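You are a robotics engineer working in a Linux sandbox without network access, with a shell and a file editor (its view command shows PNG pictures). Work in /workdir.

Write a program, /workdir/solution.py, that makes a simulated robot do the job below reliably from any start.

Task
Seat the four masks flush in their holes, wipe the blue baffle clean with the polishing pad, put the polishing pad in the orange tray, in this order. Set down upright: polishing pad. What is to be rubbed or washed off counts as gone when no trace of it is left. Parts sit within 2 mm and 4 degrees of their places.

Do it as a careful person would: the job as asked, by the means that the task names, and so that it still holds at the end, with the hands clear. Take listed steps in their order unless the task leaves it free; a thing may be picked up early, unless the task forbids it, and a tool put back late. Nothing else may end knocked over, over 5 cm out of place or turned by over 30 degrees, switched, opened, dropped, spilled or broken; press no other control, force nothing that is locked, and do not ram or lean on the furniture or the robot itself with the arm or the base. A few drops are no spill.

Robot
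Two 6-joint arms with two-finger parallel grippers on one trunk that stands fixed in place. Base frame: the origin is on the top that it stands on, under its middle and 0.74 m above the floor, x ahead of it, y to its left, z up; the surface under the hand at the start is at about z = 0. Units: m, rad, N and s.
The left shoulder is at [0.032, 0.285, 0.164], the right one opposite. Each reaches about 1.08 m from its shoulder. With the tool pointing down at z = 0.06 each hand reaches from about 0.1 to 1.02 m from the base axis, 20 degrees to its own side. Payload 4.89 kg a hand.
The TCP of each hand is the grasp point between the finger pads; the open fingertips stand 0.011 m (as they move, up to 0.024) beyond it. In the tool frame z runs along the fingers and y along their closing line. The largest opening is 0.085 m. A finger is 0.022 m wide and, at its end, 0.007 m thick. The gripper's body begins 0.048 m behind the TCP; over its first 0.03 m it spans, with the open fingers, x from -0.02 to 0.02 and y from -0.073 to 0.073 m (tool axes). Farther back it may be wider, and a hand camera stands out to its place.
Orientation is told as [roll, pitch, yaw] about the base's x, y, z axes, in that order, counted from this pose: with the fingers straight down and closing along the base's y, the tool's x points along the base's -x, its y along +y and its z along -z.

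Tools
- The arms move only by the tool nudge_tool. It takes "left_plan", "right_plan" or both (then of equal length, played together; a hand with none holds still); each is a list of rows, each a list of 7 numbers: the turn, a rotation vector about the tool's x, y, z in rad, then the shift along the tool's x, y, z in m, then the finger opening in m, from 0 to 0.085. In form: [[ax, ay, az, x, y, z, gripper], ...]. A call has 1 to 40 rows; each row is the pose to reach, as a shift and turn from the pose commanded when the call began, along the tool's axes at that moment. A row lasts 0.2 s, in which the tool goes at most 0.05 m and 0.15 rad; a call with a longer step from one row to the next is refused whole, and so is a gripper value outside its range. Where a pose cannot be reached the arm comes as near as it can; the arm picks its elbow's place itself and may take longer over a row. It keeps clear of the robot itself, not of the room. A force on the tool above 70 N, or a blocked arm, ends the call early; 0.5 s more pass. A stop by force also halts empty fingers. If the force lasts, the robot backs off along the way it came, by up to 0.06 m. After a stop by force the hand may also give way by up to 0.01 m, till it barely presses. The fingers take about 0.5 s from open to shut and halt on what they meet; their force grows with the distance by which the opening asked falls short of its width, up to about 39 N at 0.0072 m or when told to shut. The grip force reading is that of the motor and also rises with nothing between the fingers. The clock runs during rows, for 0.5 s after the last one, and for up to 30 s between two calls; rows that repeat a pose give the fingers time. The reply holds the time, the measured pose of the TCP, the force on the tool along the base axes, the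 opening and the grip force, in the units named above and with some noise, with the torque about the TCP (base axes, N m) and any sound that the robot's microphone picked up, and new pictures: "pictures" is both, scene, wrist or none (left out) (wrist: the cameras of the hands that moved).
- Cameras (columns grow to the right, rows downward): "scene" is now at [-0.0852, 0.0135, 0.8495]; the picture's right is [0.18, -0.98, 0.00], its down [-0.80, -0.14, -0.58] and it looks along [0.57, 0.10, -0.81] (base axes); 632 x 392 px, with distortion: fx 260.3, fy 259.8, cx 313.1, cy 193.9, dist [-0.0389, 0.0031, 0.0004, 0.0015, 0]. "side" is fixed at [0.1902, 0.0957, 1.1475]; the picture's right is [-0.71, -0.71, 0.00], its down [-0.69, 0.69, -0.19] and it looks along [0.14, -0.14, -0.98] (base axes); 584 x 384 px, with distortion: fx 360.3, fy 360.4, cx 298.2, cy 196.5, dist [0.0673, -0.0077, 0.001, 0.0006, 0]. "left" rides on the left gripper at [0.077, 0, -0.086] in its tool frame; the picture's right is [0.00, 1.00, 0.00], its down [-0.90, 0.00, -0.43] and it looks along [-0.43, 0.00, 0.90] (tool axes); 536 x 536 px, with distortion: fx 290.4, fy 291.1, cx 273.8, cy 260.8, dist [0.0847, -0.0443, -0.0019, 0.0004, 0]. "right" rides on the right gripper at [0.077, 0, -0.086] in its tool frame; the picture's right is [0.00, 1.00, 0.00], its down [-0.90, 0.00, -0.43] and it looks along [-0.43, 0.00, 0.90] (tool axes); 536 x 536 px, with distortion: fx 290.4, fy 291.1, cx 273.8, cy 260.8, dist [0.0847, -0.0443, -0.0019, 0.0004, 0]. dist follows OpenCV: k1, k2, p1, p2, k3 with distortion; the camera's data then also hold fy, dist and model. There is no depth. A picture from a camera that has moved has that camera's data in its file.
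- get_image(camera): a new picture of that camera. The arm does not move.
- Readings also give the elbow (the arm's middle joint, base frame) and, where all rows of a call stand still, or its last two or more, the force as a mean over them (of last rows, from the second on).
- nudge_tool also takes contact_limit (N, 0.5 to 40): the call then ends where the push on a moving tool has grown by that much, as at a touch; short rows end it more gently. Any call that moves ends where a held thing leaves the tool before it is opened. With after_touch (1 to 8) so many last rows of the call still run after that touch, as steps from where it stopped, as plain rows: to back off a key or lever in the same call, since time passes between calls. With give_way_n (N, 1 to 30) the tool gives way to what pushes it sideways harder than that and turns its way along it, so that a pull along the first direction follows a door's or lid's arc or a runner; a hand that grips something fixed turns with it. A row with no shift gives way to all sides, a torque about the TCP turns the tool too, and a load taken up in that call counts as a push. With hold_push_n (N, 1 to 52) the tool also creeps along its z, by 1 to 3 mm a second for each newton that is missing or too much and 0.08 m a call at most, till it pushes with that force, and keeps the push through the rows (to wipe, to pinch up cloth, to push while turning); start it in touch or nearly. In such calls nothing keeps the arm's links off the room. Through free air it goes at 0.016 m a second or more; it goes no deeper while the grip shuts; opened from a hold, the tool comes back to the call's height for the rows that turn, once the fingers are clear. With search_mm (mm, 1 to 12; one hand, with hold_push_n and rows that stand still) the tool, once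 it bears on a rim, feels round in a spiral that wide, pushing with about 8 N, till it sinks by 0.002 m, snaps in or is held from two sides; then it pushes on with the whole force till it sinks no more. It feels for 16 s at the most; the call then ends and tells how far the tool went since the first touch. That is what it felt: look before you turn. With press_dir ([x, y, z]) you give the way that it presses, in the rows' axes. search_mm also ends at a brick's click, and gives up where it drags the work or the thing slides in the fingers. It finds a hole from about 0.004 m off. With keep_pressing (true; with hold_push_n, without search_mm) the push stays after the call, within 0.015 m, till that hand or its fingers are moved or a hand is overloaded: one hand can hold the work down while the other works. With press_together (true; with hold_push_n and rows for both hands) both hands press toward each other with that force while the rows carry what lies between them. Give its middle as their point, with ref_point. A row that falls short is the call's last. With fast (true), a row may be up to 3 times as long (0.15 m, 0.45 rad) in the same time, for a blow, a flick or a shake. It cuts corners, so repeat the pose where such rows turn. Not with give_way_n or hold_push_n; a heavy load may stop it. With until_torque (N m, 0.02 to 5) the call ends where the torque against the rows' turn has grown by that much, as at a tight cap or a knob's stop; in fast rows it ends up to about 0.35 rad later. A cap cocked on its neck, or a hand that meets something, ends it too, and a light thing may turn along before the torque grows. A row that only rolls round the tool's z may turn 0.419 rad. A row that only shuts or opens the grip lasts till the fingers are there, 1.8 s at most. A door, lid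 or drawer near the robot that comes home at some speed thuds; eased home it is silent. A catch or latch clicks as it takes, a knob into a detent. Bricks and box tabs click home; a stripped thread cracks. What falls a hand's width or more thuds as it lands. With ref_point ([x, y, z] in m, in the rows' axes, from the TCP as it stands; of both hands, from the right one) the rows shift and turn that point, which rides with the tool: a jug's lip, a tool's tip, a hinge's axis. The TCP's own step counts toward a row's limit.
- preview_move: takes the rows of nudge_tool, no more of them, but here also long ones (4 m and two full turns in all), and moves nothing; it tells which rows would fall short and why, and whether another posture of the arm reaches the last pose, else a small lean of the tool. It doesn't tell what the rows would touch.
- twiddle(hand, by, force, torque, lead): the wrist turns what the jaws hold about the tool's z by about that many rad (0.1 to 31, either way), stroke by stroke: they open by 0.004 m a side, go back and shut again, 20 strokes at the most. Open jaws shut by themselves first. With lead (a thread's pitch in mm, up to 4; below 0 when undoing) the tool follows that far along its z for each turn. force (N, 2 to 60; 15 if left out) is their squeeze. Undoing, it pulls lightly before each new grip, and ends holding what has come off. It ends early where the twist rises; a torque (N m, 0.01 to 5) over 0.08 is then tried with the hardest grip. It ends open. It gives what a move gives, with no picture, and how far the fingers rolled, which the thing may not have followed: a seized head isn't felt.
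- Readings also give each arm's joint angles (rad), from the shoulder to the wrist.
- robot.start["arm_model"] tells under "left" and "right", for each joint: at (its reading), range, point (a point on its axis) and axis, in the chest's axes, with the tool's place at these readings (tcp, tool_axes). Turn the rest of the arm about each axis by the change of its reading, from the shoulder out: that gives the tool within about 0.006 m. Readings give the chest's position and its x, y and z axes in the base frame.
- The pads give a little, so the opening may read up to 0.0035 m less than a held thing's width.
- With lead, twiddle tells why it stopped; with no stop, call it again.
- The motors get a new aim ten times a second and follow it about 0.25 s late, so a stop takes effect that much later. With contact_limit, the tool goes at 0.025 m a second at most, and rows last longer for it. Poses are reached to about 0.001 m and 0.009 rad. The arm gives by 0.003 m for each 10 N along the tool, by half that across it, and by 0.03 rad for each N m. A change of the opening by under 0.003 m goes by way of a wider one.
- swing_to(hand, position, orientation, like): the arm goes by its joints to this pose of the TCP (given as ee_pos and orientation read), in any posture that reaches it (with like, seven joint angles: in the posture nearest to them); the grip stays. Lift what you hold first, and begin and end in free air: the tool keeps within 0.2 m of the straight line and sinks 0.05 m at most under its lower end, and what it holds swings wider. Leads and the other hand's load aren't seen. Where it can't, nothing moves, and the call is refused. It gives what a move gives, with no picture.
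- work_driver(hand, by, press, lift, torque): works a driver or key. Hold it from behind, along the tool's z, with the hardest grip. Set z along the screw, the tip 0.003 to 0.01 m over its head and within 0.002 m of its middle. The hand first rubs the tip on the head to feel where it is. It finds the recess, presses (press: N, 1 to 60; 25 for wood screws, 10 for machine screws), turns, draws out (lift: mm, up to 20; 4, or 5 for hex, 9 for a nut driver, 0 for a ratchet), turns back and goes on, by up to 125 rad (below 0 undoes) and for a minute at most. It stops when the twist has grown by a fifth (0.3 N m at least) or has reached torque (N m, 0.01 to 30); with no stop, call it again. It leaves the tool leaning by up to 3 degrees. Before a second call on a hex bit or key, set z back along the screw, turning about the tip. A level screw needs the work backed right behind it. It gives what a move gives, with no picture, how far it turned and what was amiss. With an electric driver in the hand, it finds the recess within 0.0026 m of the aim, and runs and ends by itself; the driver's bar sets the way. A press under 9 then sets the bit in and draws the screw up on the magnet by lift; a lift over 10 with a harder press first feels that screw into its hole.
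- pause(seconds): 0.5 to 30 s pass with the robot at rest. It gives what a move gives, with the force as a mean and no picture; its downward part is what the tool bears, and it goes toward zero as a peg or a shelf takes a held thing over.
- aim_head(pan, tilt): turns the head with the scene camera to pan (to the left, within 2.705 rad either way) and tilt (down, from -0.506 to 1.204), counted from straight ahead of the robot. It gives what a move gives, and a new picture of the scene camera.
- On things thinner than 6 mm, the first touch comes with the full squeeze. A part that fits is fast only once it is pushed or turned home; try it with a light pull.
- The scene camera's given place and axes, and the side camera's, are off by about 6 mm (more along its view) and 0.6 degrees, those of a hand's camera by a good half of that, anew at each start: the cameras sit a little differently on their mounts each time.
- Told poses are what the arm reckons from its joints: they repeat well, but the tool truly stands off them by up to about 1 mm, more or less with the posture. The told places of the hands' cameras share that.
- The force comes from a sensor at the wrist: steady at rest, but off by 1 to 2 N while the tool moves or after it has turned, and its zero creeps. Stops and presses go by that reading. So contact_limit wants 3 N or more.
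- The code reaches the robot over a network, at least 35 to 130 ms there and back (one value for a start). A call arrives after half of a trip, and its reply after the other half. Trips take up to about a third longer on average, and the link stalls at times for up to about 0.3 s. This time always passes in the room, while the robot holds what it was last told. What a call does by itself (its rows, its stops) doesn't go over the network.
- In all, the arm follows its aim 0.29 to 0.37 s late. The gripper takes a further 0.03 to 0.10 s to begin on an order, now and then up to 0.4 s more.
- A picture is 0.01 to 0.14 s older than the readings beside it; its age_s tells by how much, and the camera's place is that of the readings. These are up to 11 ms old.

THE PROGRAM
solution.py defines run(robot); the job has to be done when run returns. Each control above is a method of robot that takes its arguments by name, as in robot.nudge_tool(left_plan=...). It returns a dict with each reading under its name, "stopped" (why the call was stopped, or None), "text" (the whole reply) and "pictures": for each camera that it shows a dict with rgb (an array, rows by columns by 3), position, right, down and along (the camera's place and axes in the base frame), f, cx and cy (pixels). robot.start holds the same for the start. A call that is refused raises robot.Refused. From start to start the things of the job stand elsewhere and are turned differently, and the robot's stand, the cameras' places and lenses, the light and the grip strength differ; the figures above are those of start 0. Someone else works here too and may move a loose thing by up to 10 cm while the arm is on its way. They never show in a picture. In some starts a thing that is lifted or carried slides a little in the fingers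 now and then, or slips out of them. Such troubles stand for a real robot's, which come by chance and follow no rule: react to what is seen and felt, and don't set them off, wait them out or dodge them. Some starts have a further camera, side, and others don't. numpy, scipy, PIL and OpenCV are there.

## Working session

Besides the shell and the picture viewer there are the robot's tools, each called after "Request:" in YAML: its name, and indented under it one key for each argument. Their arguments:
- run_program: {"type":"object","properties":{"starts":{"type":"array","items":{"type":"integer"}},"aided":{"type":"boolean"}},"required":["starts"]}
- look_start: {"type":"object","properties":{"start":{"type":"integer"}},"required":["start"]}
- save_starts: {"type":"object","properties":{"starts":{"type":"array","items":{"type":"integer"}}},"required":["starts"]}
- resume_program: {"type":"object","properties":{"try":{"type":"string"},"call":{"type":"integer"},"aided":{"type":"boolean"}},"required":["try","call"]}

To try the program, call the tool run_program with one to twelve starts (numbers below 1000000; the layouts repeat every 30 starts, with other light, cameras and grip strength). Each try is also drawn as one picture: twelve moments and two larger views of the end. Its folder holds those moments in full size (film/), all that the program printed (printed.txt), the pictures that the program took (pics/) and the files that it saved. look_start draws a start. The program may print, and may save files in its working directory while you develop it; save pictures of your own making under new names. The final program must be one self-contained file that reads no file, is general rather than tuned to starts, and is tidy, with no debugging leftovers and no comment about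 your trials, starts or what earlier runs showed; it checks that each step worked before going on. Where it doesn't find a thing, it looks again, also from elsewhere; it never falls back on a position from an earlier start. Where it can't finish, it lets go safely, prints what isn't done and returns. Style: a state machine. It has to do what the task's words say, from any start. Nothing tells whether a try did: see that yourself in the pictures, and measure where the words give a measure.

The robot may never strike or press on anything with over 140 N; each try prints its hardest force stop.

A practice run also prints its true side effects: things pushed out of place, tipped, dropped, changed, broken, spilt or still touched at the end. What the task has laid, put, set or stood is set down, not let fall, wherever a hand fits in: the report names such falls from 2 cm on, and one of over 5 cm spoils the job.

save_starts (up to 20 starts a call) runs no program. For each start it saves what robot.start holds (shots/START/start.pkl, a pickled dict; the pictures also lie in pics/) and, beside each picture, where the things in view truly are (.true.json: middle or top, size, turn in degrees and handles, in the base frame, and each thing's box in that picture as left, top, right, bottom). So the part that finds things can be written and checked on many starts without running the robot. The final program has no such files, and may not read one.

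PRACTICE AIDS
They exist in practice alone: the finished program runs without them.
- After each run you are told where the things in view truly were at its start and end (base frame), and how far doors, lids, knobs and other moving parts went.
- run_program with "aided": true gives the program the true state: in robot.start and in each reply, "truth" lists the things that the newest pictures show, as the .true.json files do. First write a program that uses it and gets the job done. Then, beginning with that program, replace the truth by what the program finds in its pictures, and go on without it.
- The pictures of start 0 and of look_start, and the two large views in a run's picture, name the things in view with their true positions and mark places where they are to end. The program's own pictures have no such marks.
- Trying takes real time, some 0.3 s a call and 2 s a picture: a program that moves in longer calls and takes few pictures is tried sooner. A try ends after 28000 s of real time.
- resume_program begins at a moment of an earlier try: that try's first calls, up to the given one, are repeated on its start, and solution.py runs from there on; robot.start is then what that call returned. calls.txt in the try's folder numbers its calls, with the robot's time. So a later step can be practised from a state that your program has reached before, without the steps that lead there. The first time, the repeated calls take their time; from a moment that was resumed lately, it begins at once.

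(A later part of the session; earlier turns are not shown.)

```bash
cd /workdir && cat src/c_arm.py
```

```text
# ---------------------------------------------------------------- moving

def hand_axes(pose):
    cy, sy, cl, sl = np.cos(pose[3]), np.sin(pose[3]), np.cos(pose[4]), np.sin(pose[4])
    return np.array([[-cy * cl, -sy, -cy * sl], [-sy * cl, cy, -sy * sl], [sl, 0.0, -cl]])


def shifted(pose, shift):
    return np.r_[pose[:3] + np.asarray(shift), pose[3:]]


def drawn_back(pose, distance):
    return shifted(pose, -distance * hand_axes(pose)[:, 2])


def looking_at(point, distance, yaw=0.0, lean=GAZE):
    """The hand pose from which the camera has the point in the free part of its view."""
    axes = hand_axes([0, 0, 0, yaw, lean])
    camera = np.asarray(point)[:3] - distance * axes @ [-np.sin(GAZE), 0, np.cos(GAZE)]
    return np.r_[camera + axes @ (GRIP_AHEAD * UP - CAMERA_AT), yaw, lean]


def stepped(poses, step, turn=0.11):
    """The poses after the first, with enough between them for steps of that size."""
    path = []
    for a, b in zip(poses, poses[1:]):
        count = max(np.linalg.norm((b - a)[:3]) / step, np.linalg.norm((b - a)[3:]) / turn, 1)
        path.extend(np.linspace(a, b, int(np.ceil(count)) + 1)[1:])


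def balls(start, end, radius, count):
    share = np.arange(count)[:, None] / max(count - 1, 1)
    return np.hstack([start + share * np.subtract(end, start), np.full((count, 1), radius)])


def gap_between(some, others):
    return (cdist(some[:, :3], others[:, :3]) - some[:, 3:] - others[:, 3]).min()


HAND_BALLS = np.vstack([balls([0, 0, -0.17], [0, 0, -0.09], 0.04, 5),
                        balls([0.08, 0, -0.098], [0.04, 0, -0.11], 0.02, 3),
                        balls([-0.04, 0, -0.11], [-0.04, 0, -0.085], 0.02, 2),
                        balls([0, -0.05, -0.06], [0, 0.05, -0.06], 0.02, 6)])


class Grip:
    """How a thing sits in a hand, in the hand's axes."""

    def __init__(self, thing, hand):
        self.shape = thing.shape
        self.offset = (thing.pose[:3] - hand[:3]) @ hand_axes(hand)
        self.turn = hand_axes(hand).T @ thing_axes(thing.pose)
        self.lean = np.arctan2(self.turn[0, 2], -self.turn[2, 2])      # at which it is level

    def thing_at(self, hand):
        axes = hand_axes(hand)
        ahead, _, normal = (axes @ self.turn).T
        return Thing(self.shape, np.r_[hand[:3] + axes @ self.offset, np.arctan2(ahead[1], ahead[0]),
                                       np.arcsin(np.clip([-normal[1], normal[0]], -1, 1))])

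    def level_at(self, spot, yaw):
        """The hand pose of that yaw which holds the thing level at the spot."""
        hand = np.array([0, 0, 0, yaw, self.lean])
        return shifted(hand, spot[:3] - hand_axes(hand) @ self.offset)


class Link:
    """The robot, and the readings of its last reply."""

    def __init__(self, robot):
        self.robot = robot
        self.readings = robot.start

    def nudge(self, **arguments):
        self.readings = self.robot.nudge_tool(**arguments)
        return self.readings["stopped"]


class Arm:
    """One arm: its moves, its camera and the room that its links take up."""

    def __init__(self, link, name):
        self.link, self.name = link, name
        start = link.robot.start
        self.base = np.add(start["chest position"], start["arm_model"][name]["point"][0])
        self.side = np.sign(self.base[1])
        self.home = np.array([0.42, self.base[1], SAFE_HEIGHT, 0.0, 0.0])
        self.camera = Camera()
        self.opening = WIDE_OPEN
        self.yaw = 0.0
        self.holes = None                  # as this arm measures them
        self.grip = None

    def reading(self, name):
        return np.array(self.link.readings[f"{self.name}_{name}"], float)

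    @property
    def axes(self):
        return Rotation.from_euler("xyz", self.reading("orientation")).as_matrix() * [-1, 1, -1]

    @property
    def pose(self):
        _, lean, yaw = self.reading("orientation")
        point = self.reading("ee_pos") + GRIP_AHEAD * self.axes[:, 2]
        return np.r_[point, self.yaw + wrapped(yaw - self.yaw, 2 * np.pi), lean]

    def take(self, thing):
        """Notes how the thing now sits in the fingers."""
        self.grip = Grip(thing, self.pose)

    def load(self, pose=None):
        """The held thing, with the hand where it is or at the given pose."""
        return self.grip.thing_at(self.pose if pose is None else pose)

    def rows(self, path):
        tcp, axes = self.reading("ee_pos"), self.axes
        return [[*Rotation.from_matrix(axes.T @ hand_axes(pose)).as_rotvec().tolist(),
                 *((drawn_back(pose, GRIP_AHEAD)[:3] - tcp) @ axes).tolist(), float(self.opening)]
                for pose in path]

    def follow(self, path, **options):
        """Plays the poses, one a row. Tells whether a touch that was asked for ended it."""
        path = list(path)
        while path:
            swing = np.linalg.norm(np.array(path[:40])[:, 3:] - self.pose[3:], axis=1)
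            count = max(int(np.argmax(np.r_[swing, np.inf] > 2.0)), 1)
            stopped = self.link.nudge(**{f"{self.name}_plan": self.rows(path[:count])}, **options)
            self.yaw, path = path[count - 1][3], path[count:]
            if self.grip and (self.reading("width") < EMPTY or "left the tool" in (stopped or "")):
                raise Trouble(f"the {self.grip.shape.name} has left the fingers")
            if stopped and ("contact_limit" in options or "search_mm" in options):
                return True
            if stopped:
                raise Trouble(f"the {self.name} arm was {stopped}")
        return False

    def move(self, pose, step=0.02, rest=0, **options):
        return self.follow([*stepped([self.pose, pose], step), *[pose] * rest], **options)

    def set_fingers(self, opening):
        self.opening = opening
        if opening:
            self.grip = None
        self.move(self.pose, rest=3)

    def press(self, path, force, **options):
        """Plays the poses while pushing straight down."""
        self.follow(path, hold_push_n=force, press_dir=(-self.axes[2]).tolist(), **options)

    def can_follow(self, path):
        path = path[np.unique(np.linspace(0, len(path) - 1, 40).round().astype(int))]
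        reply = self.link.robot.preview_move(**{f"{self.name}_plan": self.rows(path)})
        return "fall short" not in reply["text"]

    def look(self):
        picture = self.link.robot.get_image(camera=self.name)["pictures"][self.name]
        tcp, axes = self.reading("ee_pos"), self.axes
        return View(picture, self.camera, [tcp + part @ axes.T for part in self.blinds()])

    def blinds(self):
        """Convex bodies round the gripper's parts, in the tool's axes."""
        half = float(self.reading("width")) / 2
        tip = 0.0248 - 0.0125 * (half / 0.0425) ** 2.5
        pad = itertools.product((-0.012, 0.012), (half - 0.0005, half + 0.011), (tip - 0.04, tip))
        link = [(x, y, z) for x in (-0.016, 0.016) for y, z in (
            (half, tip - 0.038), (half + 0.022, tip - 0.04), (0.066 + half / 6, -0.066), (0.004, -0.07))]
        palm = itertools.product((-0.031, 0.031), (-0.04, 0.04), (-0.08, -0.06))
        finger = [np.array(list(pad)), np.array(link)]
        return [*finger, *(part * [1, -1, 1] for part in finger), np.array(list(palm))]

    def hand_balls(self, pose, opening):
        fingers = [balls([0, s * (opening / 2 + 0.002), 0.013], [0, s * (opening / 2 + 0.02), -0.035],
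                         0.011, 4) for s in (-1, 1)]
        local = np.vstack([HAND_BALLS, *fingers])
        return np.c_[(local[:, :3] - GRIP_AHEAD * UP) @ hand_axes(pose).T + pose[:3], local[:, 3]]

    def limbs(self, pose):
        """Balls round the shoulder and upper arm, the forearm and the wrist; None out of reach."""
        axes = hand_axes(pose)
        wrist = drawn_back(pose, GRIP_AHEAD + WRIST_TO_TCP)[:3]
        span = apart(wrist, self.base)
        if span < WRIST_SIDE + 0.02:
            return None
        heading = np.arctan2(*(wrist - self.base)[1::-1]) + self.side * np.arcsin(WRIST_SIDE / span)
        ahead = np.array([np.cos(heading), np.sin(heading), 0.0])
        inward = self.side * np.array([ahead[1], -ahead[0], 0.0])
        link = (ahead @ axes[:, 2]) * UP - axes[2, 2] * ahead
        link /= np.linalg.norm(link)
        knuckle = wrist - WRIST_LINK * link
        cuff = knuckle - WRIST_SIDE * inward
        length = np.linalg.norm(cuff - self.base)
        twisted = abs(pose[3] - heading) > np.pi or link @ axes[:, 0] > 0.96
        if twisted or not 0.125 < length < UPPER_ARM + FOREARM - 0.01:
            return None
        rise = np.arctan2((cuff - self.base)[2], (cuff - self.base) @ ahead) + np.arccos(
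            (length ** 2 + UPPER_ARM ** 2 - FOREARM ** 2) / (2 * length * UPPER_ARM))
        elbow = self.base + UPPER_ARM * (np.cos(rise) * ahead + np.sin(rise) * UP)
        body = np.vstack([balls(self.base - 0.14 * UP, self.base, 0.076, 1),
                          balls(self.base - 0.1 * UP, self.base + 0.02 * UP, 0.06, 6),
                          balls(self.base + 0.038 * inward, self.base + 0.158 * inward, 0.06, 7),
                          balls(self.base + 0.138 * inward, elbow + 0.138 * inward, 0.05, 20)])
        forearm = np.vstack([balls(elbow, elbow + 0.14 * inward, 0.065, 3), balls(elbow, cuff, 0.04, 12)])
        return body, forearm, np.vstack([balls(cuff - 0.02 * inward, knuckle, 0.04, 6),
                                         balls(knuckle - 0.01 * link, wrist + 0.01 * link, 0.04, 5),
                                         balls(wrist - 0.02 * axes[:, 2], wrist + 0.06 * axes[:, 2], 0.04, 4)])


class Bench:
    """What stands where, and the ways of a hand between it."""

    def __init__(self):
        self.baffle = None                 # x, y, yaw
        self.loose = []
        self.seated = {}                   # hole's number -> the mask seen seated in it

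    def on_baffle(self, point, margin=0.0):
        local = turned(np.asarray(point)[:2] - self.baffle[:2], -self.baffle[2])
        return bool((np.abs(local) < BAFFLE_SIZE / 2 + margin).all())

    def blocks(self, without=None):
        found = [[0, 0, 0, 9, 9, 0, 0]]
        if self.baffle is not None:
            found.append([*self.baffle, *(BAFFLE_SIZE / 2 + 0.013), 0, BAFFLE_TOP])
        for thing in (*self.loose, *self.seated.values()):
            if thing is not without:
                found.extend(thing.blocks())
        return np.array(found, float)

    @staticmethod
    def headroom(discs, blocks, margin):
        """The least height of level discs (x, y, z, radius) over what stands under them."""
        dx, dy = (discs[:, None, k] - blocks[:, k] for k in (0, 1))
        c, s = np.cos(blocks[:, 2]), np.sin(blocks[:, 2])
        away = np.hypot(np.maximum(np.abs(c * dx + s * dy) - blocks[:, 3], 0),
                        np.maximum(np.abs(c * dy - s * dx) - blocks[:, 4], 0)) - blocks[:, 5]
        return (discs[:, 2:3] - blocks[:, 6])[away < discs[:, 3:] + margin].min()

    def hand_headroom(self, arm, pose, opening, blocks, margin):
        discs = arm.hand_balls(pose, opening)
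        discs[:, 2] -= discs[:, 3]
        return self.headroom(discs, blocks, margin)

    def intrusion(self, spheres):
        """How deep balls reach into the wedge behind the baffle, where the leaflet leans."""
        if self.baffle is None:
            return 0.0
        x, y = turned(spheres[:, :2] - self.baffle[:2], -self.baffle[2]).T
        z, radius = spheres[:, 2], spheres[:, 3]
        face = (x - BAFFLE_SIZE[0] / 2 - 0.015) * 0.88 - z * 0.47
        depth = np.minimum.reduce([face, TALL - z, 0.31 - np.abs(y + self.baffle[1])])
        return max((depth + radius).max(), 0.0)

    def room(self, arm, pose):
        """The arm's gap to itself (below 0 where it can't go), and its reach into the wedge."""
        limbs = arm.limbs(pose)
        if limbs is None:
            return -1.0, 1.0
        body, forearm, wrist = limbs
        hand = arm.hand_balls(pose, 0.04)
        moving = np.vstack([hand, wrist, forearm])
        if (moving[:, 0] + moving[:, 3]).max() > BENCH_AHEAD or (
                np.abs(moving[:, 1]) + moving[:, 3]).max() > BENCH_ASIDE:
            return -1.0, 1.0
        gap = min(gap_between(np.vstack([hand[:len(HAND_BALLS)], wrist]), body),
                  gap_between(hand, forearm))
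        return gap, self.intrusion(moving)

    def in_the_open(self, arm, pose, keep_lean):
        """The pose, drawn away from the arm's own base and from what stands behind the baffle."""
        pose = pose.copy()
        span = apart(pose, arm.base)
        pose[:2] = arm.base[:2] + (pose[:2] - arm.base[:2]) * max(0.29 / span, 1)
        if self.baffle is not None:
            pose[0] = min(pose[0], self.baffle[0] + 0.06)
        if not keep_lean:
            pose[2], pose[4] = max(pose[2], 0.12), 0.0
        return pose

    def route(self, arm, start, goal, keep_lean=False):
        """Corners of a way on which the arm has as much room as at its ends, or None."""
        ends = [self.room(arm, pose) for pose in (start, goal)]
        least_gap = min(OWN_BODY_GAP + 0.012, min(gap for gap, _ in ends) - 0.002)
        deepest = max(depth for _, depth in ends) + 0.002
        leave, arrive = (self.in_the_open(arm, pose, keep_lean) for pose in (start, goal))
        ways = [[], [leave], [arrive], [leave, arrive],
                [np.r_[leave[:3], start[3:]], np.r_[arrive[:3], goal[3:]]],
                [np.r_[leave[:3], start[3:]], leave, arrive, np.r_[arrive[:3], goal[3:]]]]
        options = []
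        for rank, between in enumerate(ways):
            corners = [start, *between, goal]
            gaps, depths = np.array([self.room(arm, pose) for pose in stepped(corners, 0.025)]).T
            if gaps.min() >= least_gap and depths.max() <= deepest:
                if not depths.any():
                    return corners
                options.append((depths.sum() + 0.003 * rank, rank, corners))
        return min(options)[2] if options else None

    def path(self, arm, corners):
        """Rows along the corners, raised wherever the hand or its load has to clear something."""
        path = stepped(corners, 0.015 if arm.grip else 0.03)
        blocks = self.blocks()
        for pose in path[:-1]:
            lack = 0.012 - self.hand_headroom(arm, pose, max(arm.opening, 0.03), blocks, 0.02)
            if arm.grip:
                load = arm.load(pose)
                low = load.pose[2] - load.shape.thickness - load.shape.radius * np.sin(load.tilt)
                disc = np.array([[*load.pose[:2], low, load.shape.radius]])
                lack = max(lack, 0.011 - self.headroom(disc, blocks, 0.02))
            pose[2] += max(lack, 0.0)
        return stepped([corners[0], *path], 0.02 if arm.grip else 0.04, 0.12)
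```

```bash
cd /workdir && sed -n 1,380p src/d_job.py
```

```text
# ---------------------------------------------------------------- the job

class State(Enum):
    READY = auto()
    FIND_BAFFLE = auto()
    CALIBRATE = auto()
    CHOOSE = auto()
    LOCATE = auto()
    APPROACH = auto()
    GRIP = auto()
    CHECK_GRIP = auto()
    CARRY = auto()
    ALIGN = auto()
    SEAT = auto()
    CHECK_SEAT = auto()
    WIPE = auto()
    CHECK_WIPE = auto()
    STOW = auto()
    CHECK_STOW = auto()
    CHECK_ALL = auto()
    RECOVER = auto()
    PUT_BACK = auto()
    STAND_UP = auto()
    SURVEY = auto()
    GIVE_UP = auto()
    DONE = auto()


MOST_VISITS = 12                           # of one state within one step of the job
MOST_WIPES = 4
STRIP = -0.045                             # from the baffle's middle to its strip without holes
LOOKOUTS = [(0.24, 0.30), (0.42, 0.33), (0.26, 0.06), (0.2, 0.17), (0.32, 0.46), (0.5, 0.42)]


class Job:
    """The state machine. Each state is the method of its name and returns the next one."""

    def __init__(self, robot):
        self.link = Link(robot)
        self.arms = [Arm(self.link, "right"), Arm(self.link, "left")]
        self.bench = Bench()
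        self.holes = None
        self.filled = self.bench.seated
        self.hole = None                   # number of the hole that is being filled
        self.shape = None                  # what is being fetched
        self.target = None
        self.grasp = None
        self.place_yaw = 0.0
        self.bad_grasps = []
        self.handled = set()               # shapes that have been lifted, and so may have fallen
        self.dirt = None
        self.wipes = 0
        self.clean = False
        self.stowed = False
        self.visits = Counter()

    def run(self):
        state = State.READY
        while state is not State.DONE:
            self.visits[state, self.hole] += 1
            if self.visits[state, self.hole] > MOST_VISITS:
                state = State.GIVE_UP
            try:
                state = getattr(self, state.name.lower())()
            except (Trouble, self.link.robot.Refused) as trouble:
                print(f"{state.name.lower()}: {trouble}")
                state = State.DONE if state is State.GIVE_UP else State.RECOVER
        self.report()

    @property
    def wiped(self):
        return self.clean or self.wipes >= MOST_WIPES

    def report(self):
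        undone = [f"a {shape.name} is not seated" for k, shape in enumerate(MASKS)
                  if k not in self.filled]
        undone += ["the baffle is not wiped clean"] * (not self.clean)
        undone += ["the pad is not upright in the tray"] * (not self.stowed)
        print("Not done: " + "; ".join(undone) if undone else
              "Done: masks seated, baffle clean, pad upright in the tray.")

    # ---- getting about

    def use(self, arm):
        """Sends the other arm home, out of this one's way."""
        if arm is not self.arm:
            self.travel(self.arm.home)
            self.arm = arm

    def arm_near(self, point):
        return min(self.arms, key=lambda arm: apart(arm.base, point) - 0.15 * (arm is self.arm))

    def travel(self, *goals):
        corners = [self.arm.pose]
        for goal in goals:
            leg = self.bench.route(self.arm, corners[-1], goal, keep_lean=bool(self.arm.grip))
            if leg is None:
                raise Trouble(f"no free way for the {self.arm.name} arm")
            corners += leg[1:]
        care = {"contact_limit": TOUCH} if self.arm.grip else {}
        if self.arm.follow([*self.bench.path(self.arm, corners), corners[-1], corners[-1]], **care):
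            raise Trouble(f"the {self.shape.name} met something on its way")

    def look_at(self, point, distance, yaw=0.0, lean=GAZE):
        """Takes a picture of the point, from farther off or aslant if the arm needs the room."""
        outward = np.arctan2(*(np.asarray(point)[:2] - self.arm.base[:2])[::-1])
        stances = [(yaw, lean), (yaw, 0.0), (outward, 0.35), (outward, -0.2), (outward, 0.55)]
        for farther, stance in itertools.product((0.0, 0.06, 0.12, 0.2), stances):
            pose = looking_at(point, distance + farther, *stance)
            gap, depth = self.bench.room(self.arm, pose)
            if gap > OWN_BODY_GAP + 0.012 and not depth and self.bench.route(
                    self.arm, self.arm.pose, pose):
                self.travel(pose)
                return self.arm.look()
        raise Trouble("no place to look from")

    # ---- keeping track of things

    def detect(self, view, shape):
        """Loose things of that shape in the view, on the bench or on the baffle."""
        found = []
        for floor in (0.0,) if shape is TRAY else (0.0, BAFFLE_TOP):
            height = view.origin[2] - floor
            grid = Grid(view.origin, min(1.1 * height, 0.4), floor + shape.thickness,
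                        0.002 if height > 0.2 else 0.0012)
            like, seen = view.flatten(view.likeness(shape.colour), grid)
            for k, hole in enumerate(self.holes):
                if (k in self.filled) == (shape.colour == "wood"):
                    like = like * ~view.shadow(hole.rim(32, 0.002)[0], grid)
            for thing in match(grid, like, seen, shape, count=3):
                over = self.bench.on_baffle(thing.pose, 0.02 if floor else -0.02)
                if thing.score > 0.55 and over == bool(floor):
                    found.append(thing)
        kept = []
        for thing in sorted(found, key=lambda thing: -thing.score):
            if any(apart(thing.pose, other.pose) < shape.radius for other in kept):
                continue
            if shape is not TRAY:
                fit = fit_lying(thing, [view])
                if fit.score < 0.56 or not has_knob(view, fit):
                    continue
                thing = Thing(shape, fit.pose, thing.score + fit.score)
            kept.append(thing)
        return kept or (self.detect_fallen(view, shape) if shape in self.handled & set(FALLEN) else [])

    def detect_fallen(self, view, shape):
        """The thing, if it is seen on its side."""
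        grid = Grid(view.origin, 0.7 * view.origin[2], PATCH.thickness, 0.002)
        like, seen = view.flatten(np.maximum(*map(view.likeness, FALLEN[shape][2])), grid)
        fits = [fit_fallen(view, shape, np.r_[patch.pose[:2], BAFFLE_TOP * self.bench.on_baffle(patch.pose)])
                for patch in match(grid, like, seen, PATCH, count=5) if patch.score > 0.3]
        return sorted((fit for fit in fits if fit.score > 0.55), key=lambda fit: fit.score)[-1:]

    def note(self, view):
        """Brings the list of loose things up to date with a picture; returns those in it."""
        fresh = []
        wanted = {MASKS[k] for k in range(len(MASKS)) if k not in self.filled} | {PAD, TRAY}
        for shape in (WOOFER, TWEETER, PORT, PAD, TRAY):
            if shape in wanted:
                fresh += self.detect(view, shape)
        self.bench.loose = fresh + [old for old in self.bench.loose if not any(
            new.shape is old.shape and apart(new.pose, old.pose) < 0.11 for new in fresh)]
        return fresh

    def forget(self, thing):
        self.bench.loose = [old for old in self.bench.loose if old is not thing]

    def known(self, shape):
        """The loose thing of that shape to deal with first: one that lies on the baffle, if any."""
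        return max((thing for thing in self.bench.loose if thing.shape is shape), default=None,
                   key=lambda thing: (self.bench.on_baffle(thing.pose, shape.radius), thing.score))

    def search(self, shape):
        """Looks the bench over, with either hand, until a thing of that shape shows."""
        for arm in sorted(self.arms, key=lambda arm: arm is not self.arm):
            self.use(arm)
            for x, y in LOOKOUTS:
                self.note(self.look_at([x, arm.side * y, 0.0], 0.4))
                if self.known(shape):
                    return
        raise Trouble(f"the {shape.name} is not to be seen")

    def baffle_point(self, x, y):
        return np.r_[self.bench.baffle[:2] + turned([x, y], self.bench.baffle[2]), BAFFLE_TOP]

    def baffle_grid(self):
        return Grid(self.bench.baffle, BAFFLE_SIZE / 2 - 0.006, self.holes[0].pose[2], 0.001,
                    self.bench.baffle[2])

    # ---- states: getting ready

    def ready(self):
        for arm in self.arms:
            arm.move(np.r_[arm.pose[:2], max(arm.pose[2], SAFE_HEIGHT), arm.pose[3:]])
            arm.move(arm.home, step=0.04)
        return State.FIND_BAFFLE

    def find_baffle(self):
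        self.use(self.arms[0])
        for spot in ((0.3, 0.0), (0.3, -0.2), (0.35, 0.12), (0.45, 0.0)):
            for _ in range(2):
                view = self.look_at([*spot, 0.0], 0.42)
                baffle, whole = find_baffle(view)
                self.holes = find_holes(view, baffle) if whole else None
                if self.holes:
                    self.bench.baffle = baffle
                    return State.CALIBRATE
                if baffle is None:
                    break
                spot = baffle[:2]
        raise Trouble("the baffle and its four holes are not to be seen")

    def calibrate(self):
        """Calibrates one hand's camera, and has that hand look over its side of the bench."""
        arm = next(arm for arm in self.arms if arm.holes is None)
        self.use(arm)
        vary = 0.15 * (self.visits[State.CALIBRATE, None] - self.arms.index(arm) - 1)
        views = [self.look_at(self.baffle_point(0.0, arm.side * aside), distance,
                              -arm.side * (yaw + vary), lean)
                 for aside, distance, yaw, lean in (
                     (0.0, 0.33, 0.0, GAZE), (0.1, 0.2, -0.1, 0.4), (-0.1, 0.2, 0.2, 0.4),
                     (0.06, 0.24, 1.2, 0.6), (-0.02, 0.22, 2.2, GAZE))]
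        holes, score = calibrate(views, self.holes)
        if score < 0.75:
            arm.camera.mount = np.zeros(6)
            raise Trouble("the views of the holes do not agree")
        arm.holes = self.holes = holes
        baffle, whole = find_baffle(views[0])
        if whole and self.dirt is None:
            self.bench.baffle = baffle
        dirt = find_dirt(views, self.baffle_grid(), holes)[0]
        self.dirt = dirt if self.dirt is None else dirt & ndimage.binary_dilation(self.dirt, iterations=5)
        x, y = LOOKOUTS[0]
        self.note(self.look_at([x, arm.side * y, 0.0], 0.4))
        return State.CHOOSE

    def choose(self):
        """Picks the next step of the job."""
        if self.holes is None:
            return State.READY
        if any(arm.holes is None for arm in self.arms):
            return State.CALIBRATE
        empty = [k for k in range(len(MASKS)) if k not in self.filled]
        if not empty:
            self.hole, self.shape = None, PAD
            return State.CHECK_ALL if self.wiped and self.stowed else State.LOCATE
        if self.hole not in empty:
            self.shape = MASKS[empty[0]]
            mask = self.known(self.shape)
            source = mask.pose if mask else self.arm.base
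            self.hole = max((k for k in empty if MASKS[k] is self.shape),
                            key=lambda k: apart(self.holes[k].pose, source))
        return State.LOCATE

    # ---- states: picking up

    def locate(self):
        for shape in (PAD, TRAY) if self.shape is PAD else (self.shape,):
            if not self.known(shape):
                self.search(shape)
        thing = self.known(self.shape)
        self.use(self.arm_near(self.known(TRAY if self.shape is PAD else self.shape).pose))
        fresh = self.note(self.look_at(thing.pose, 0.28))
        self.target = min((new for new in fresh if new.shape is self.shape),
                          key=lambda new: apart(new.pose, thing.pose), default=None)
        self.forget(thing)
        if self.target is None or apart(self.target.pose, thing.pose) > 0.11:
            return State.SURVEY if self.bench.on_baffle(thing.pose, 0.06) else State.LOCATE
        return State.APPROACH

    @staticmethod
    def grasp_pose(thing, yaw, lean):
        """The fingers round the knob, their tips just clear of the plate."""
        normal = thing_axes(thing.pose)[:, 2]
        slope = np.abs(normal @ hand_axes([0, 0, 0, yaw, lean]))
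        height = slope @ [FINGER_HALF, 0.025, TIP_AHEAD] + (0.011 if thing.shape is PAD else 0.0025)
        return np.r_[thing.pose[:3] + height * normal, yaw, lean]

    def approach_opening(self, thing, yaw):
        across = turned(thing.shape.knob, thing.pose[3] - yaw)[:, 1]
        return float(np.ptp(across)) + 0.02

    def strain(self, pose):
        """How unwelcome a pose is for want of room; infinite where the arm cannot take it."""
        gap, depth = self.bench.room(self.arm, pose)
        if gap < OWN_BODY_GAP - 0.004:
            return np.inf
        return 40 * max(OWN_BODY_GAP + 0.016 - gap, 0) + 60 * depth

    def place_options(self, thing, grasp):
        """Cost and hand pose for each way of holding the thing, so gripped, level over its place."""
        grip = Grip(thing, grasp)
        if thing.fallen or thing.shape is PAD:
            spot = np.r_[self.baffle_point(STRIP, 0.12 * self.arm.side) + 0.016 * UP, 0.0]
            yaws = np.arange(-2.4, 2.5, 0.4) if thing.fallen else -self.arm.side * np.array([0, 0.8, 1.57])
        else:
            spot = self.arm.holes[self.hole].pose
            turn = wrapped(spot[3] - thing.pose[3], thing.shape.period)
            yaws = grasp[3] + turn + (thing.shape.period or 0.5) * np.arange(-2, 3)
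        poses = [grip.level_at(spot, yaw) for yaw in yaws if -0.75 < grip.lean < 1.15]
        return sorted(((self.strain(pose) + 0.15 * abs(pose[3] - grasp[3]), pose) for pose in poses),
                      key=lambda option: option[0])

    def grasp_options(self, thing):
        """Cost, grasp and pose over the place for the ways of taking a thing, best first."""
        if thing.shape.has_bar:
            turns = [(thing.pose[3] + k * np.pi / 2 + skew, 1.2 * (k % 2) + 4 * abs(skew))
                     for k in range(-5, 5) for skew in (0, -0.13, 0.13, -0.26, 0.26, -0.45, 0.45)]
        else:
            turns = [(yaw, 0.0) for yaw in np.radians(np.arange(-195, 196, 15))]
        normal = thing_axes(thing.pose)[:2, 2]
        liked_lean = {PAD: 0.0, WOOFER: 0.26}.get(thing.shape, 0.44)
        blocks = self.bench.blocks(without=thing)
        options = []
        for (yaw, cost), lean in itertools.product(turns, np.radians(
                [-30, -20, 0, 15, 25, 32, 38, 44, 50, 56])):
            roll = abs(turned(normal, -yaw)[1])
            if abs(yaw) > 3.8 or roll > 0.5:
                continue
            grasp = self.grasp_pose(thing, yaw, lean)
            cost += self.strain(grasp) + 3 * roll
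            if cost == np.inf:
                continue
            cost += self.strain(shifted(drawn_back(grasp, 0.03), 0.01 * UP))
            room = self.bench.hand_headroom(self.arm, grasp, self.approach_opening(thing, yaw), blocks, 0.004)
            cost += 400 * max(0.003 - room, 0) + 1.5 * abs(lean - liked_lean) + 1.5 * (lean < 0)
            cost += 0.15 * abs(yaw + 0.4 * self.arm.side)
            cost += 2 * sum(apart(bad, grasp) < 0.02 and np.abs(bad[3:] - grasp[3:]).max() < 0.2
                            for bad in self.bad_grasps)
            options += [(cost + extra, grasp, place)
                        for extra, place in self.place_options(thing, grasp)[:2] if cost + extra < np.inf]
        return sorted(options, key=lambda option: option[0])

    def approach(self):
        """Brings the open hand up to the thing and sees that it still lies there."""
        arm, thing = self.arm, self.target
        for _, grasp, place in self.grasp_options(thing)[:60]:
            hover = shifted(drawn_back(grasp, 0.05), 0.015 * UP)
            corners = self.bench.route(arm, arm.pose, hover)
            if (corners and self.bench.route(arm, drawn_back(grasp, 0.02), shifted(place, 0.02 * UP), True)
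                    and arm.can_follow(stepped([*corners, grasp], 0.04))):
                break
        else:
            raise Trouble(f"the {thing.shape.name} is out of reach")
        self.travel(hover)
        self.grasp, self.place_yaw = grasp, place[3]
        if thing.fallen:
            return State.GRIP
        near = [new for new in self.note(arm.look())
                if new.shape is thing.shape and apart(new.pose, thing.pose) < 0.008
                and abs(wrapped(new.pose[3] - thing.pose[3], thing.shape.period)) < 0.15]
        if not near:
            print(f"the {thing.shape.name} is not where it was seen; looking again")
            self.note(self.look_at(thing.pose, 0.36))
            return State.LOCATE
        self.target = near[0]
        turn = wrapped(self.target.pose[3] - thing.pose[3], thing.shape.period)
        self.grasp = self.grasp_pose(self.target, grasp[3] + turn * thing.shape.has_bar, grasp[4])
        return State.GRIP

    def clasp(self, thing, grasp):
        """Goes the last of the way and shuts the fingers, which centre the knob and square it up."""
        arm = self.arm
        arm.move(grasp, step=0.005, contact_limit=8.0)
        if np.linalg.norm((arm.pose - grasp)[:3]) > 0.005:
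            raise Trouble(f"the fingers did not get round the {thing.shape.name}")
        arm.set_fingers(0.0)
        sizes = np.ptp(thing.shape.knob, axis=0)
        if not sizes.min() - 0.004 < arm.reading("width") < sizes.max() + 0.004:
            raise Trouble(f"the fingers did not shut on the {thing.shape.name}")
        pose, across = thing.pose.copy(), arm.axes[:2, 1]
        pose[:2] -= across * (across @ (pose - np.r_[arm.pose, 0])[:2])
        pose[4:] = across * (across @ pose[4:])
        if thing.shape.has_bar:
            pose[3] -= wrapped(pose[3] - arm.pose[3], np.pi / 2)
        arm.take(Thing(thing.shape, pose))

    def grip(self):
        arm, thing, grasp = self.arm, self.target, self.grasp
```

```bash
cd /workdir && sed -n 381,710p src/d_job.py
```

```text
        self.bad_grasps.append(grasp)
        arm.opening = self.approach_opening(thing, grasp[3])
        arm.move(drawn_back(grasp, 0.045 if thing.shape is PAD else 0.035), step=0.008, rest=1)
        self.clasp(thing, grasp)
        self.bad_grasps.pop()
        self.handled.add(thing.shape)
        self.forget(thing)
        self.stowed = self.stowed and thing.shape is not PAD
        arm.move(shifted(drawn_back(arm.pose, 0.002), 0.012 * UP), step=0.005, rest=2)
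        return State.STAND_UP if thing.fallen else State.CHECK_GRIP

    def check_grip(self):
        """Sees that the thing has come up with the fingers."""
        arm = self.arm
        view, guess = arm.look(), arm.load()
        fit = fit_held(guess, view, arm.pose[3])
        off = fit.pose - guess.pose
        firm = fit.score > 0.6 and off[2] > -0.0045 and np.hypot(*off[4:]) < 0.12 + self.target.tilt
        if not firm and self.visits[State.PUT_BACK, self.hole] < 3:
            print(f"the {self.shape.name} has slid in the fingers")
            return State.PUT_BACK
        if self.shape is PAD:
            return State.STOW if self.wiped else State.WIPE
        arm.take(fit)
        view.hide(fit.rim(32, 0.004)[0])
        self.note(view)
        return State.CARRY

    # ---- states: seating a mask

    def over_hole(self, height):
        """The hand pose with the mask's underside that high over the baffle."""
        hole, grip = self.arm.holes[self.hole], self.arm.grip
        spot = shifted(hole.pose, (height + hole.shape.thickness) * UP)
        amiss = spot[3] - self.arm.load(grip.level_at(spot, self.place_yaw)).pose[3]
        return grip.level_at(spot, self.place_yaw + wrapped(amiss, hole.shape.period))

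    def carry(self):
        """Takes the mask low over the baffle's plain strip to its hole."""
        arm = self.arm
        for cost, place in self.place_options(arm.load(), arm.pose):
            self.place_yaw = place[3]
            goal = self.over_hole(0.012)
            strip = shifted(goal, [*turned([-0.085, 0.0], self.bench.baffle[2]), 0.0])
            for goals in ([strip, goal], [goal])[apart(arm.pose, goal) < 0.085:]:
                if cost < np.inf and all(self.strain(b) < np.inf and self.bench.route(arm, a, b, True)
                                         for a, b in zip([arm.pose, *goals], goals)):
                    self.travel(*goals)
                    return State.ALIGN
        raise Trouble(f"the {self.shape.name} cannot be brought to its hole in this grip")

    def align(self):
        """Centres the mask just over its hole, by what the camera sees of it."""
        arm = self.arm
        for tolerance in (0.0006, 0.0006, 0.0006, 0.0008, 0.001, 0.0015, 0.002):
            fit = fit_held(arm.load(), arm.look(), arm.pose[3])
            if fit.score < 0.55:
                raise Trouble(f"the {self.shape.name} is not clearly seen in the fingers")
            arm.take(fit)
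            goal = self.over_hole(0.003)
            off = goal - arm.pose
            if np.hypot(*off[:2]) < tolerance and abs(off[2]) < 0.002 and np.abs(off[3:]).max() < 0.02:
                return State.SEAT
            if self.strain(goal) == np.inf:
                raise Trouble(f"the {self.shape.name} has turned too far in the fingers")
            if arm.move(goal, step=0.005, rest=2, contact_limit=2 * TOUCH):
                raise Trouble(f"the {self.shape.name} met something over its hole")
        raise Trouble(f"the {self.shape.name} does not come to stand over its hole")

    def seat(self):
        """Lowers the mask until it bears, pushes it home and lets go."""
        arm = self.arm
        top = arm.holes[self.hole].pose[2]
        over, home = self.over_hole(0.002), self.over_hole(-0.009)
        arm.follow([over, *stepped([over, home], 0.001)], contact_limit=TOUCH)
        if arm.load().pose[2] - top > 0.0027:
            print(f"the {self.shape.name} bears on the rim; feeling for the hole")
            arm.press([arm.pose] * 3, SEAT_PUSH, search_mm=3)
        else:
            arm.press([arm.pose] * 6, SEAT_PUSH)
        proud = arm.load().pose[2] - top
        if proud > 0.0027 and self.visits[State.SEAT, self.hole] % 3:
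            arm.move(shifted(arm.pose, 0.018 * UP), step=0.004, rest=2)
            return State.ALIGN
        self.let_go()
        return State.CHECK_SEAT

    def let_go(self):
        """Opens the fingers and draws the hand clear."""
        arm = self.arm
        arm.set_fingers(min(float(arm.reading("width")) + 0.016, WIDE_OPEN))
        arm.move(shifted(drawn_back(arm.pose, 0.035), 0.02 * UP), step=0.012)
        arm.opening = WIDE_OPEN

    def seated_mask(self, number, views):
        """The mask in that hole if it sits flush and true there, else None."""
        hole = self.arm.holes[number]
        mask = fit_seated(hole, views)
        off = mask.pose - hole.pose
        flush = (mask.score > 0.65
                 and all(has_knob(view, mask) and not is_open(view, hole) for view in views)
                 and abs(off[2]) < 0.0028 and mask.rim(32)[0][:, 2].max() < hole.pose[2] + 0.0045
                 and np.hypot(*off[:2]) < 0.003 and abs(wrapped(off[3], mask.shape.period)) < 0.06)
        return mask if flush else None

    def views_of_hole(self, number):
        yaw = -0.3 * self.arm.side * (self.visits[State.SURVEY, self.hole] % 3)
        return [self.look_at(self.arm.holes[number].pose, 0.18, yaw, lean) for lean in (0.4, -0.1)]

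    def check_seat(self):
        mask = self.seated_mask(self.hole, self.views_of_hole(self.hole))
        if mask is None:
            print(f"the {self.shape.name} does not sit flush")
            return State.SURVEY
        self.filled[self.hole] = mask
        return State.CHOOSE

    # ---- states: wiping

    def strokes(self):
        """Overlapping lanes along the baffle that cover the dirt and keep off the knobs."""
        grid = self.baffle_grid()
        limit = BAFFLE_SIZE / 2 - 0.018
        labels, count = ndimage.label(ndimage.binary_dilation(self.dirt, iterations=15))
        strokes = []
        for label in range(1, count + 1):
            spots = grid.local[self.dirt & (labels == label)]
            low, high = spots.min(axis=0), spots.max(axis=0)
            inset = np.array([min(0.01, (high - low)[0] / 2 - 0.004), -0.02])
            low, high = np.clip([low + inset, high - inset], -limit, limit)
            lanes = np.linspace(low[0], high[0], int(np.ceil((high - low)[0] / 0.014)) + 1)
            ends = [low[1], high[1]][::int(-self.arm.side)]
            corners = [np.array([x, y, 0, 0, 0]) for x in lanes for y in (*ends, ends[0])]
            corners.append(np.array([lanes.mean(), ends[1], 0, 0, 0]))
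            points = turned(stepped([corners[0], *corners], 0.012)[:, :2], self.bench.baffle[2])
            points += self.bench.baffle[:2]
            free = cdist(points, [hole.pose[:2] for hole in self.holes]).min(axis=1) > 0.047
            strokes += [points[part] for part in ndimage.find_objects(ndimage.label(free)[0])]
        return strokes

    def set_down(self, floor):
        """Lowers the load on a floor of about that height until it bears."""
        arm = self.arm
        drop = arm.load().pose[2] - self.shape.thickness - floor + 0.016
        if not arm.move(shifted(arm.pose, -drop * UP), step=0.002, contact_limit=TOUCH):
            raise Trouble(f"the {self.shape.name} met nothing to stand on")

    def pad_over(self, spot):
        """The hand pose with the pad just clear of what stands at the spot."""
        disc = np.array([[*spot[:2], 0.0, PAD.radius]])
        height = 0.013 + PAD.thickness - self.bench.headroom(disc, self.bench.blocks(), 0.006)
        poses = [self.arm.grip.level_at(np.r_[spot[:2], height], -self.arm.side * yaw)
                 for yaw in (0.0, 0.4, 0.8, 1.2, 1.57, -0.4)]
        return min(poses, key=lambda pose: self.strain(pose) + 0.1 * abs(pose[3]))

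    def bring_pad(self, spot):
        """Carries the pad to the spot; it crosses the baffle's end squarely, away from the knobs."""
        way = self.bench.on_baffle(spot) - self.bench.on_baffle(self.arm.pose)
        gate = [self.pad_over(self.baffle_point(STRIP, self.arm.side * (BAFFLE_SIZE[1] / 2 + out)))
                for out in ((0.055, -0.03)[::way] if way else ())]
        self.travel(*(pose for pose in gate if self.strain(pose) < np.inf), self.pad_over(spot))

    def wipe(self):
        """Rubs over the dirt; a pad that has slid, or has not worked, is first gripped afresh."""
        arm = self.arm
        top = arm.holes[0].pose[2]
        for stroke in self.strokes():
            self.bring_pad(stroke[0])
            self.set_down(top)
            pad = Thing(PAD, np.r_[stroke[0], top + PAD.thickness, 0, 0, 0])
            if self.wipes or abs(arm.load().pose[2] - pad.pose[2]) > 0.005:
                arm.set_fingers(self.approach_opening(pad, 0.0))
                self.clasp(pad, self.grasp_pose(pad, *arm.pose[3:]))
            arm.press([arm.pose] * 4, WIPE_PUSH)
            offset = arm.pose[:2] - stroke[0]
            for part in np.array_split(stroke, len(stroke) // 25 + 1):
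                arm.press([np.r_[point + offset, arm.pose[2:]] for point in part], WIPE_PUSH)
            arm.move(shifted(arm.pose, 0.015 * UP), step=0.006)
        self.wipes += 1
        return State.CHECK_WIPE

    def look_past_pad(self):
        view, pad = self.arm.look(), self.arm.load()
        view.hide(placed(np.vstack([at_height(circle(0.035), z) for z in (-0.02, 0.01)]), pad.pose))
        view.hide(placed(np.vstack([at_height(circle(0.022), z) for z in (0.0, 0.05)]), pad.pose))
        return view

    def check_wipe(self):
        """Glides back along the wiped lacquer and looks at it, the pad still in hand."""
        grid = self.baffle_grid()
        limit = BAFFLE_SIZE / 2 - 0.03
        low, high = grid.local[self.dirt].min(axis=0), grid.local[self.dirt].max(axis=0)
        stops = np.linspace(low[1] - 0.04, high[1] + 0.04, 3 + int((high - low)[1] / 0.055))
        views = []
        for y in stops[::int(self.arm.side)]:
            self.bring_pad(self.baffle_point(*np.clip([high[0] + 0.012, y], -limit, limit)))
            views.append(self.look_past_pad())
        self.dirt = find_dirt(views, grid, self.arm.holes)[0]
        self.clean = not self.dirt.any()
        return State.STOW if self.wiped else State.WIPE

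    # ---- states: putting the pad away

    def stow(self):
        """Carries the pad over the tray, sees that the tray is under it, and stands it there."""
        arm, tray = self.arm, self.known(TRAY)
        self.bring_pad(tray.pose)
        view, grid = self.look_past_pad(), Grid(tray.pose, 0.18, TRAY.thickness, 0.0015)
        seen = match(grid, *view.flatten(view.likeness("orange"), grid), TRAY, least_seen=0.2)[0]
        self.forget(tray)
        if seen.score < 0.55:
            raise Trouble("the orange tray is not where it was seen")
        self.bench.loose.append(seen)
        if apart(seen.pose, tray.pose) > 0.01:
            return State.STOW
        self.set_down(TRAY_FLOOR)
        arm.press([arm.pose] * 4, WIPE_PUSH)
        self.let_go()
        return State.CHECK_STOW

    def check_stow(self):
        views = [self.look_at(self.known(TRAY).pose, 0.25, 0.0, lean) for lean in (-0.15, GAZE)]
        self.note(views[-1])
        pad, tray = self.known(PAD), self.known(TRAY)
        if pad:
            pad = refine(pad, views, ASKEW)
            inside = np.abs(turned(pad.pose[:2] - tray.pose[:2], -tray.pose[3])).max() < 0.025
            self.stowed = inside and pad.tilt < 0.15 and pad.pose[2] < TRAY_FLOOR + PAD.thickness + 0.006
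        if not self.stowed:
            print("the pad does not stand in the tray")
        return State.CHOOSE

    def check_all(self):
        """With the hands empty: the masks are still in place, and no dirt is left anywhere."""
        middle = np.r_[self.bench.baffle[:2], BAFFLE_TOP]
        views = [self.look_at(middle + [ahead, aside * self.arm.side, 0], 0.29)
                 for ahead, aside in ((-0.03, -0.07), (0.03, 0.0), (-0.03, 0.07))]
        self.dirt = find_dirt(views, self.baffle_grid(), self.arm.holes)[0]
        self.clean = not self.dirt.any()
        for number in list(self.filled):
            seeing = [view for view in views if view.sees(self.holes[number].pose[None, :3] + 0.024 * UP)[0]]
            if not (seeing and self.seated_mask(number, seeing)
                    or self.seated_mask(number, self.views_of_hole(number))):
                print(f"the {MASKS[number].name} has come out of its seat")
                del self.filled[number]
        if not self.wiped or len(self.filled) < len(MASKS):
            return State.SURVEY
        self.travel(self.arm.home)
        return State.DONE

    # ---- states: after trouble

    def recover(self):
        """Gets an empty hand clear, and looks for what it has lost."""
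        arm = self.arm
        last = arm.load() if arm.grip else None
        self.link.readings = self.link.robot.pause(seconds=0.8)
        if last and arm.reading("width") > EMPTY:
            return State.PUT_BACK
        arm.grip = None
        if arm.pose[2] < 0.15:
            self.let_go()
        arm.opening = WIDE_OPEN
        if last:
            self.note(self.look_at(np.r_[last.pose[:2], 0.0], 0.33))
        return State.SURVEY if all(arm.holes for arm in self.arms) else State.CHOOSE

    def put_back(self):
        """Stands the load where it was taken from, so that it can be gripped afresh."""
        arm = self.arm
        carried = apart(arm.pose, self.grasp) > 0.01
        if carried:
            arm.move(shifted(arm.pose, 0.015 * UP), step=0.005)
            self.travel(shifted(self.grasp, 0.03 * UP))
        arm.move(shifted(self.grasp, -0.012 * UP), step=0.002, contact_limit=TOUCH)
        self.let_go()
        self.bench.loose.append(self.target)
        return State.SURVEY if carried else State.LOCATE

    def stand_up(self):
        """Turns a fallen thing upright on the way to the baffle's plain strip, and stands it there."""
        arm = self.arm
        spot = self.baffle_point(STRIP, 0.12 * arm.side)
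        self.travel(arm.grip.level_at(spot + (self.shape.thickness + 0.02) * UP, self.place_yaw))
        self.set_down(BAFFLE_TOP)
        self.let_go()
        self.note(self.look_at(spot, 0.3))
        return State.LOCATE

    def survey(self):
        """Sees where the baffle now stands, and what lies on it or in the hole to be filled."""
        arm = self.arm
        distance = 0.33 + 0.02 * (self.visits[State.SURVEY, self.hole] % 3)
        view = self.look_at(self.baffle_point(0.0, 0.0), distance)
        shift, score = find_shift(view, arm.holes, self.bench.baffle)
        if score < 0.5:
            raise Trouble("the baffle's holes are not clearly seen")
        if max(apart(placed(hole.pose[:3], shift), hole.pose) for hole in arm.holes) > 0.0012:
            print("the baffle has shifted")
            for thing in itertools.chain(self.filled.values(), *(each.holes for each in self.arms)):
                thing.pose[:2] = placed(thing.pose[:3], shift)[:2]
                thing.pose[3] += shift[3]
            middle = placed(self.baffle_point(0.0, 0.0), shift)
            self.bench.baffle = np.r_[middle[:2], self.bench.baffle[2] + shift[3]]
        self.note(view)
        if self.hole is None or is_open(view, arm.holes[self.hole]):
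            return State.CHOOSE
        mask = self.known(self.shape)
        return State.CHOOSE if mask and self.bench.on_baffle(mask.pose, 0.06) else State.CHECK_SEAT

    def give_up(self):
        """Stands what is held on whatever is under it, and takes the hand away."""
        arm = self.arm
        if arm.grip:
            arm.grip = None
            arm.move(shifted(arm.pose, -arm.pose[2] * UP), step=0.003, contact_limit=TOUCH)
        self.let_go()
        self.travel(arm.home)
        return State.DONE


def run(robot):
    Job(robot).run()
```

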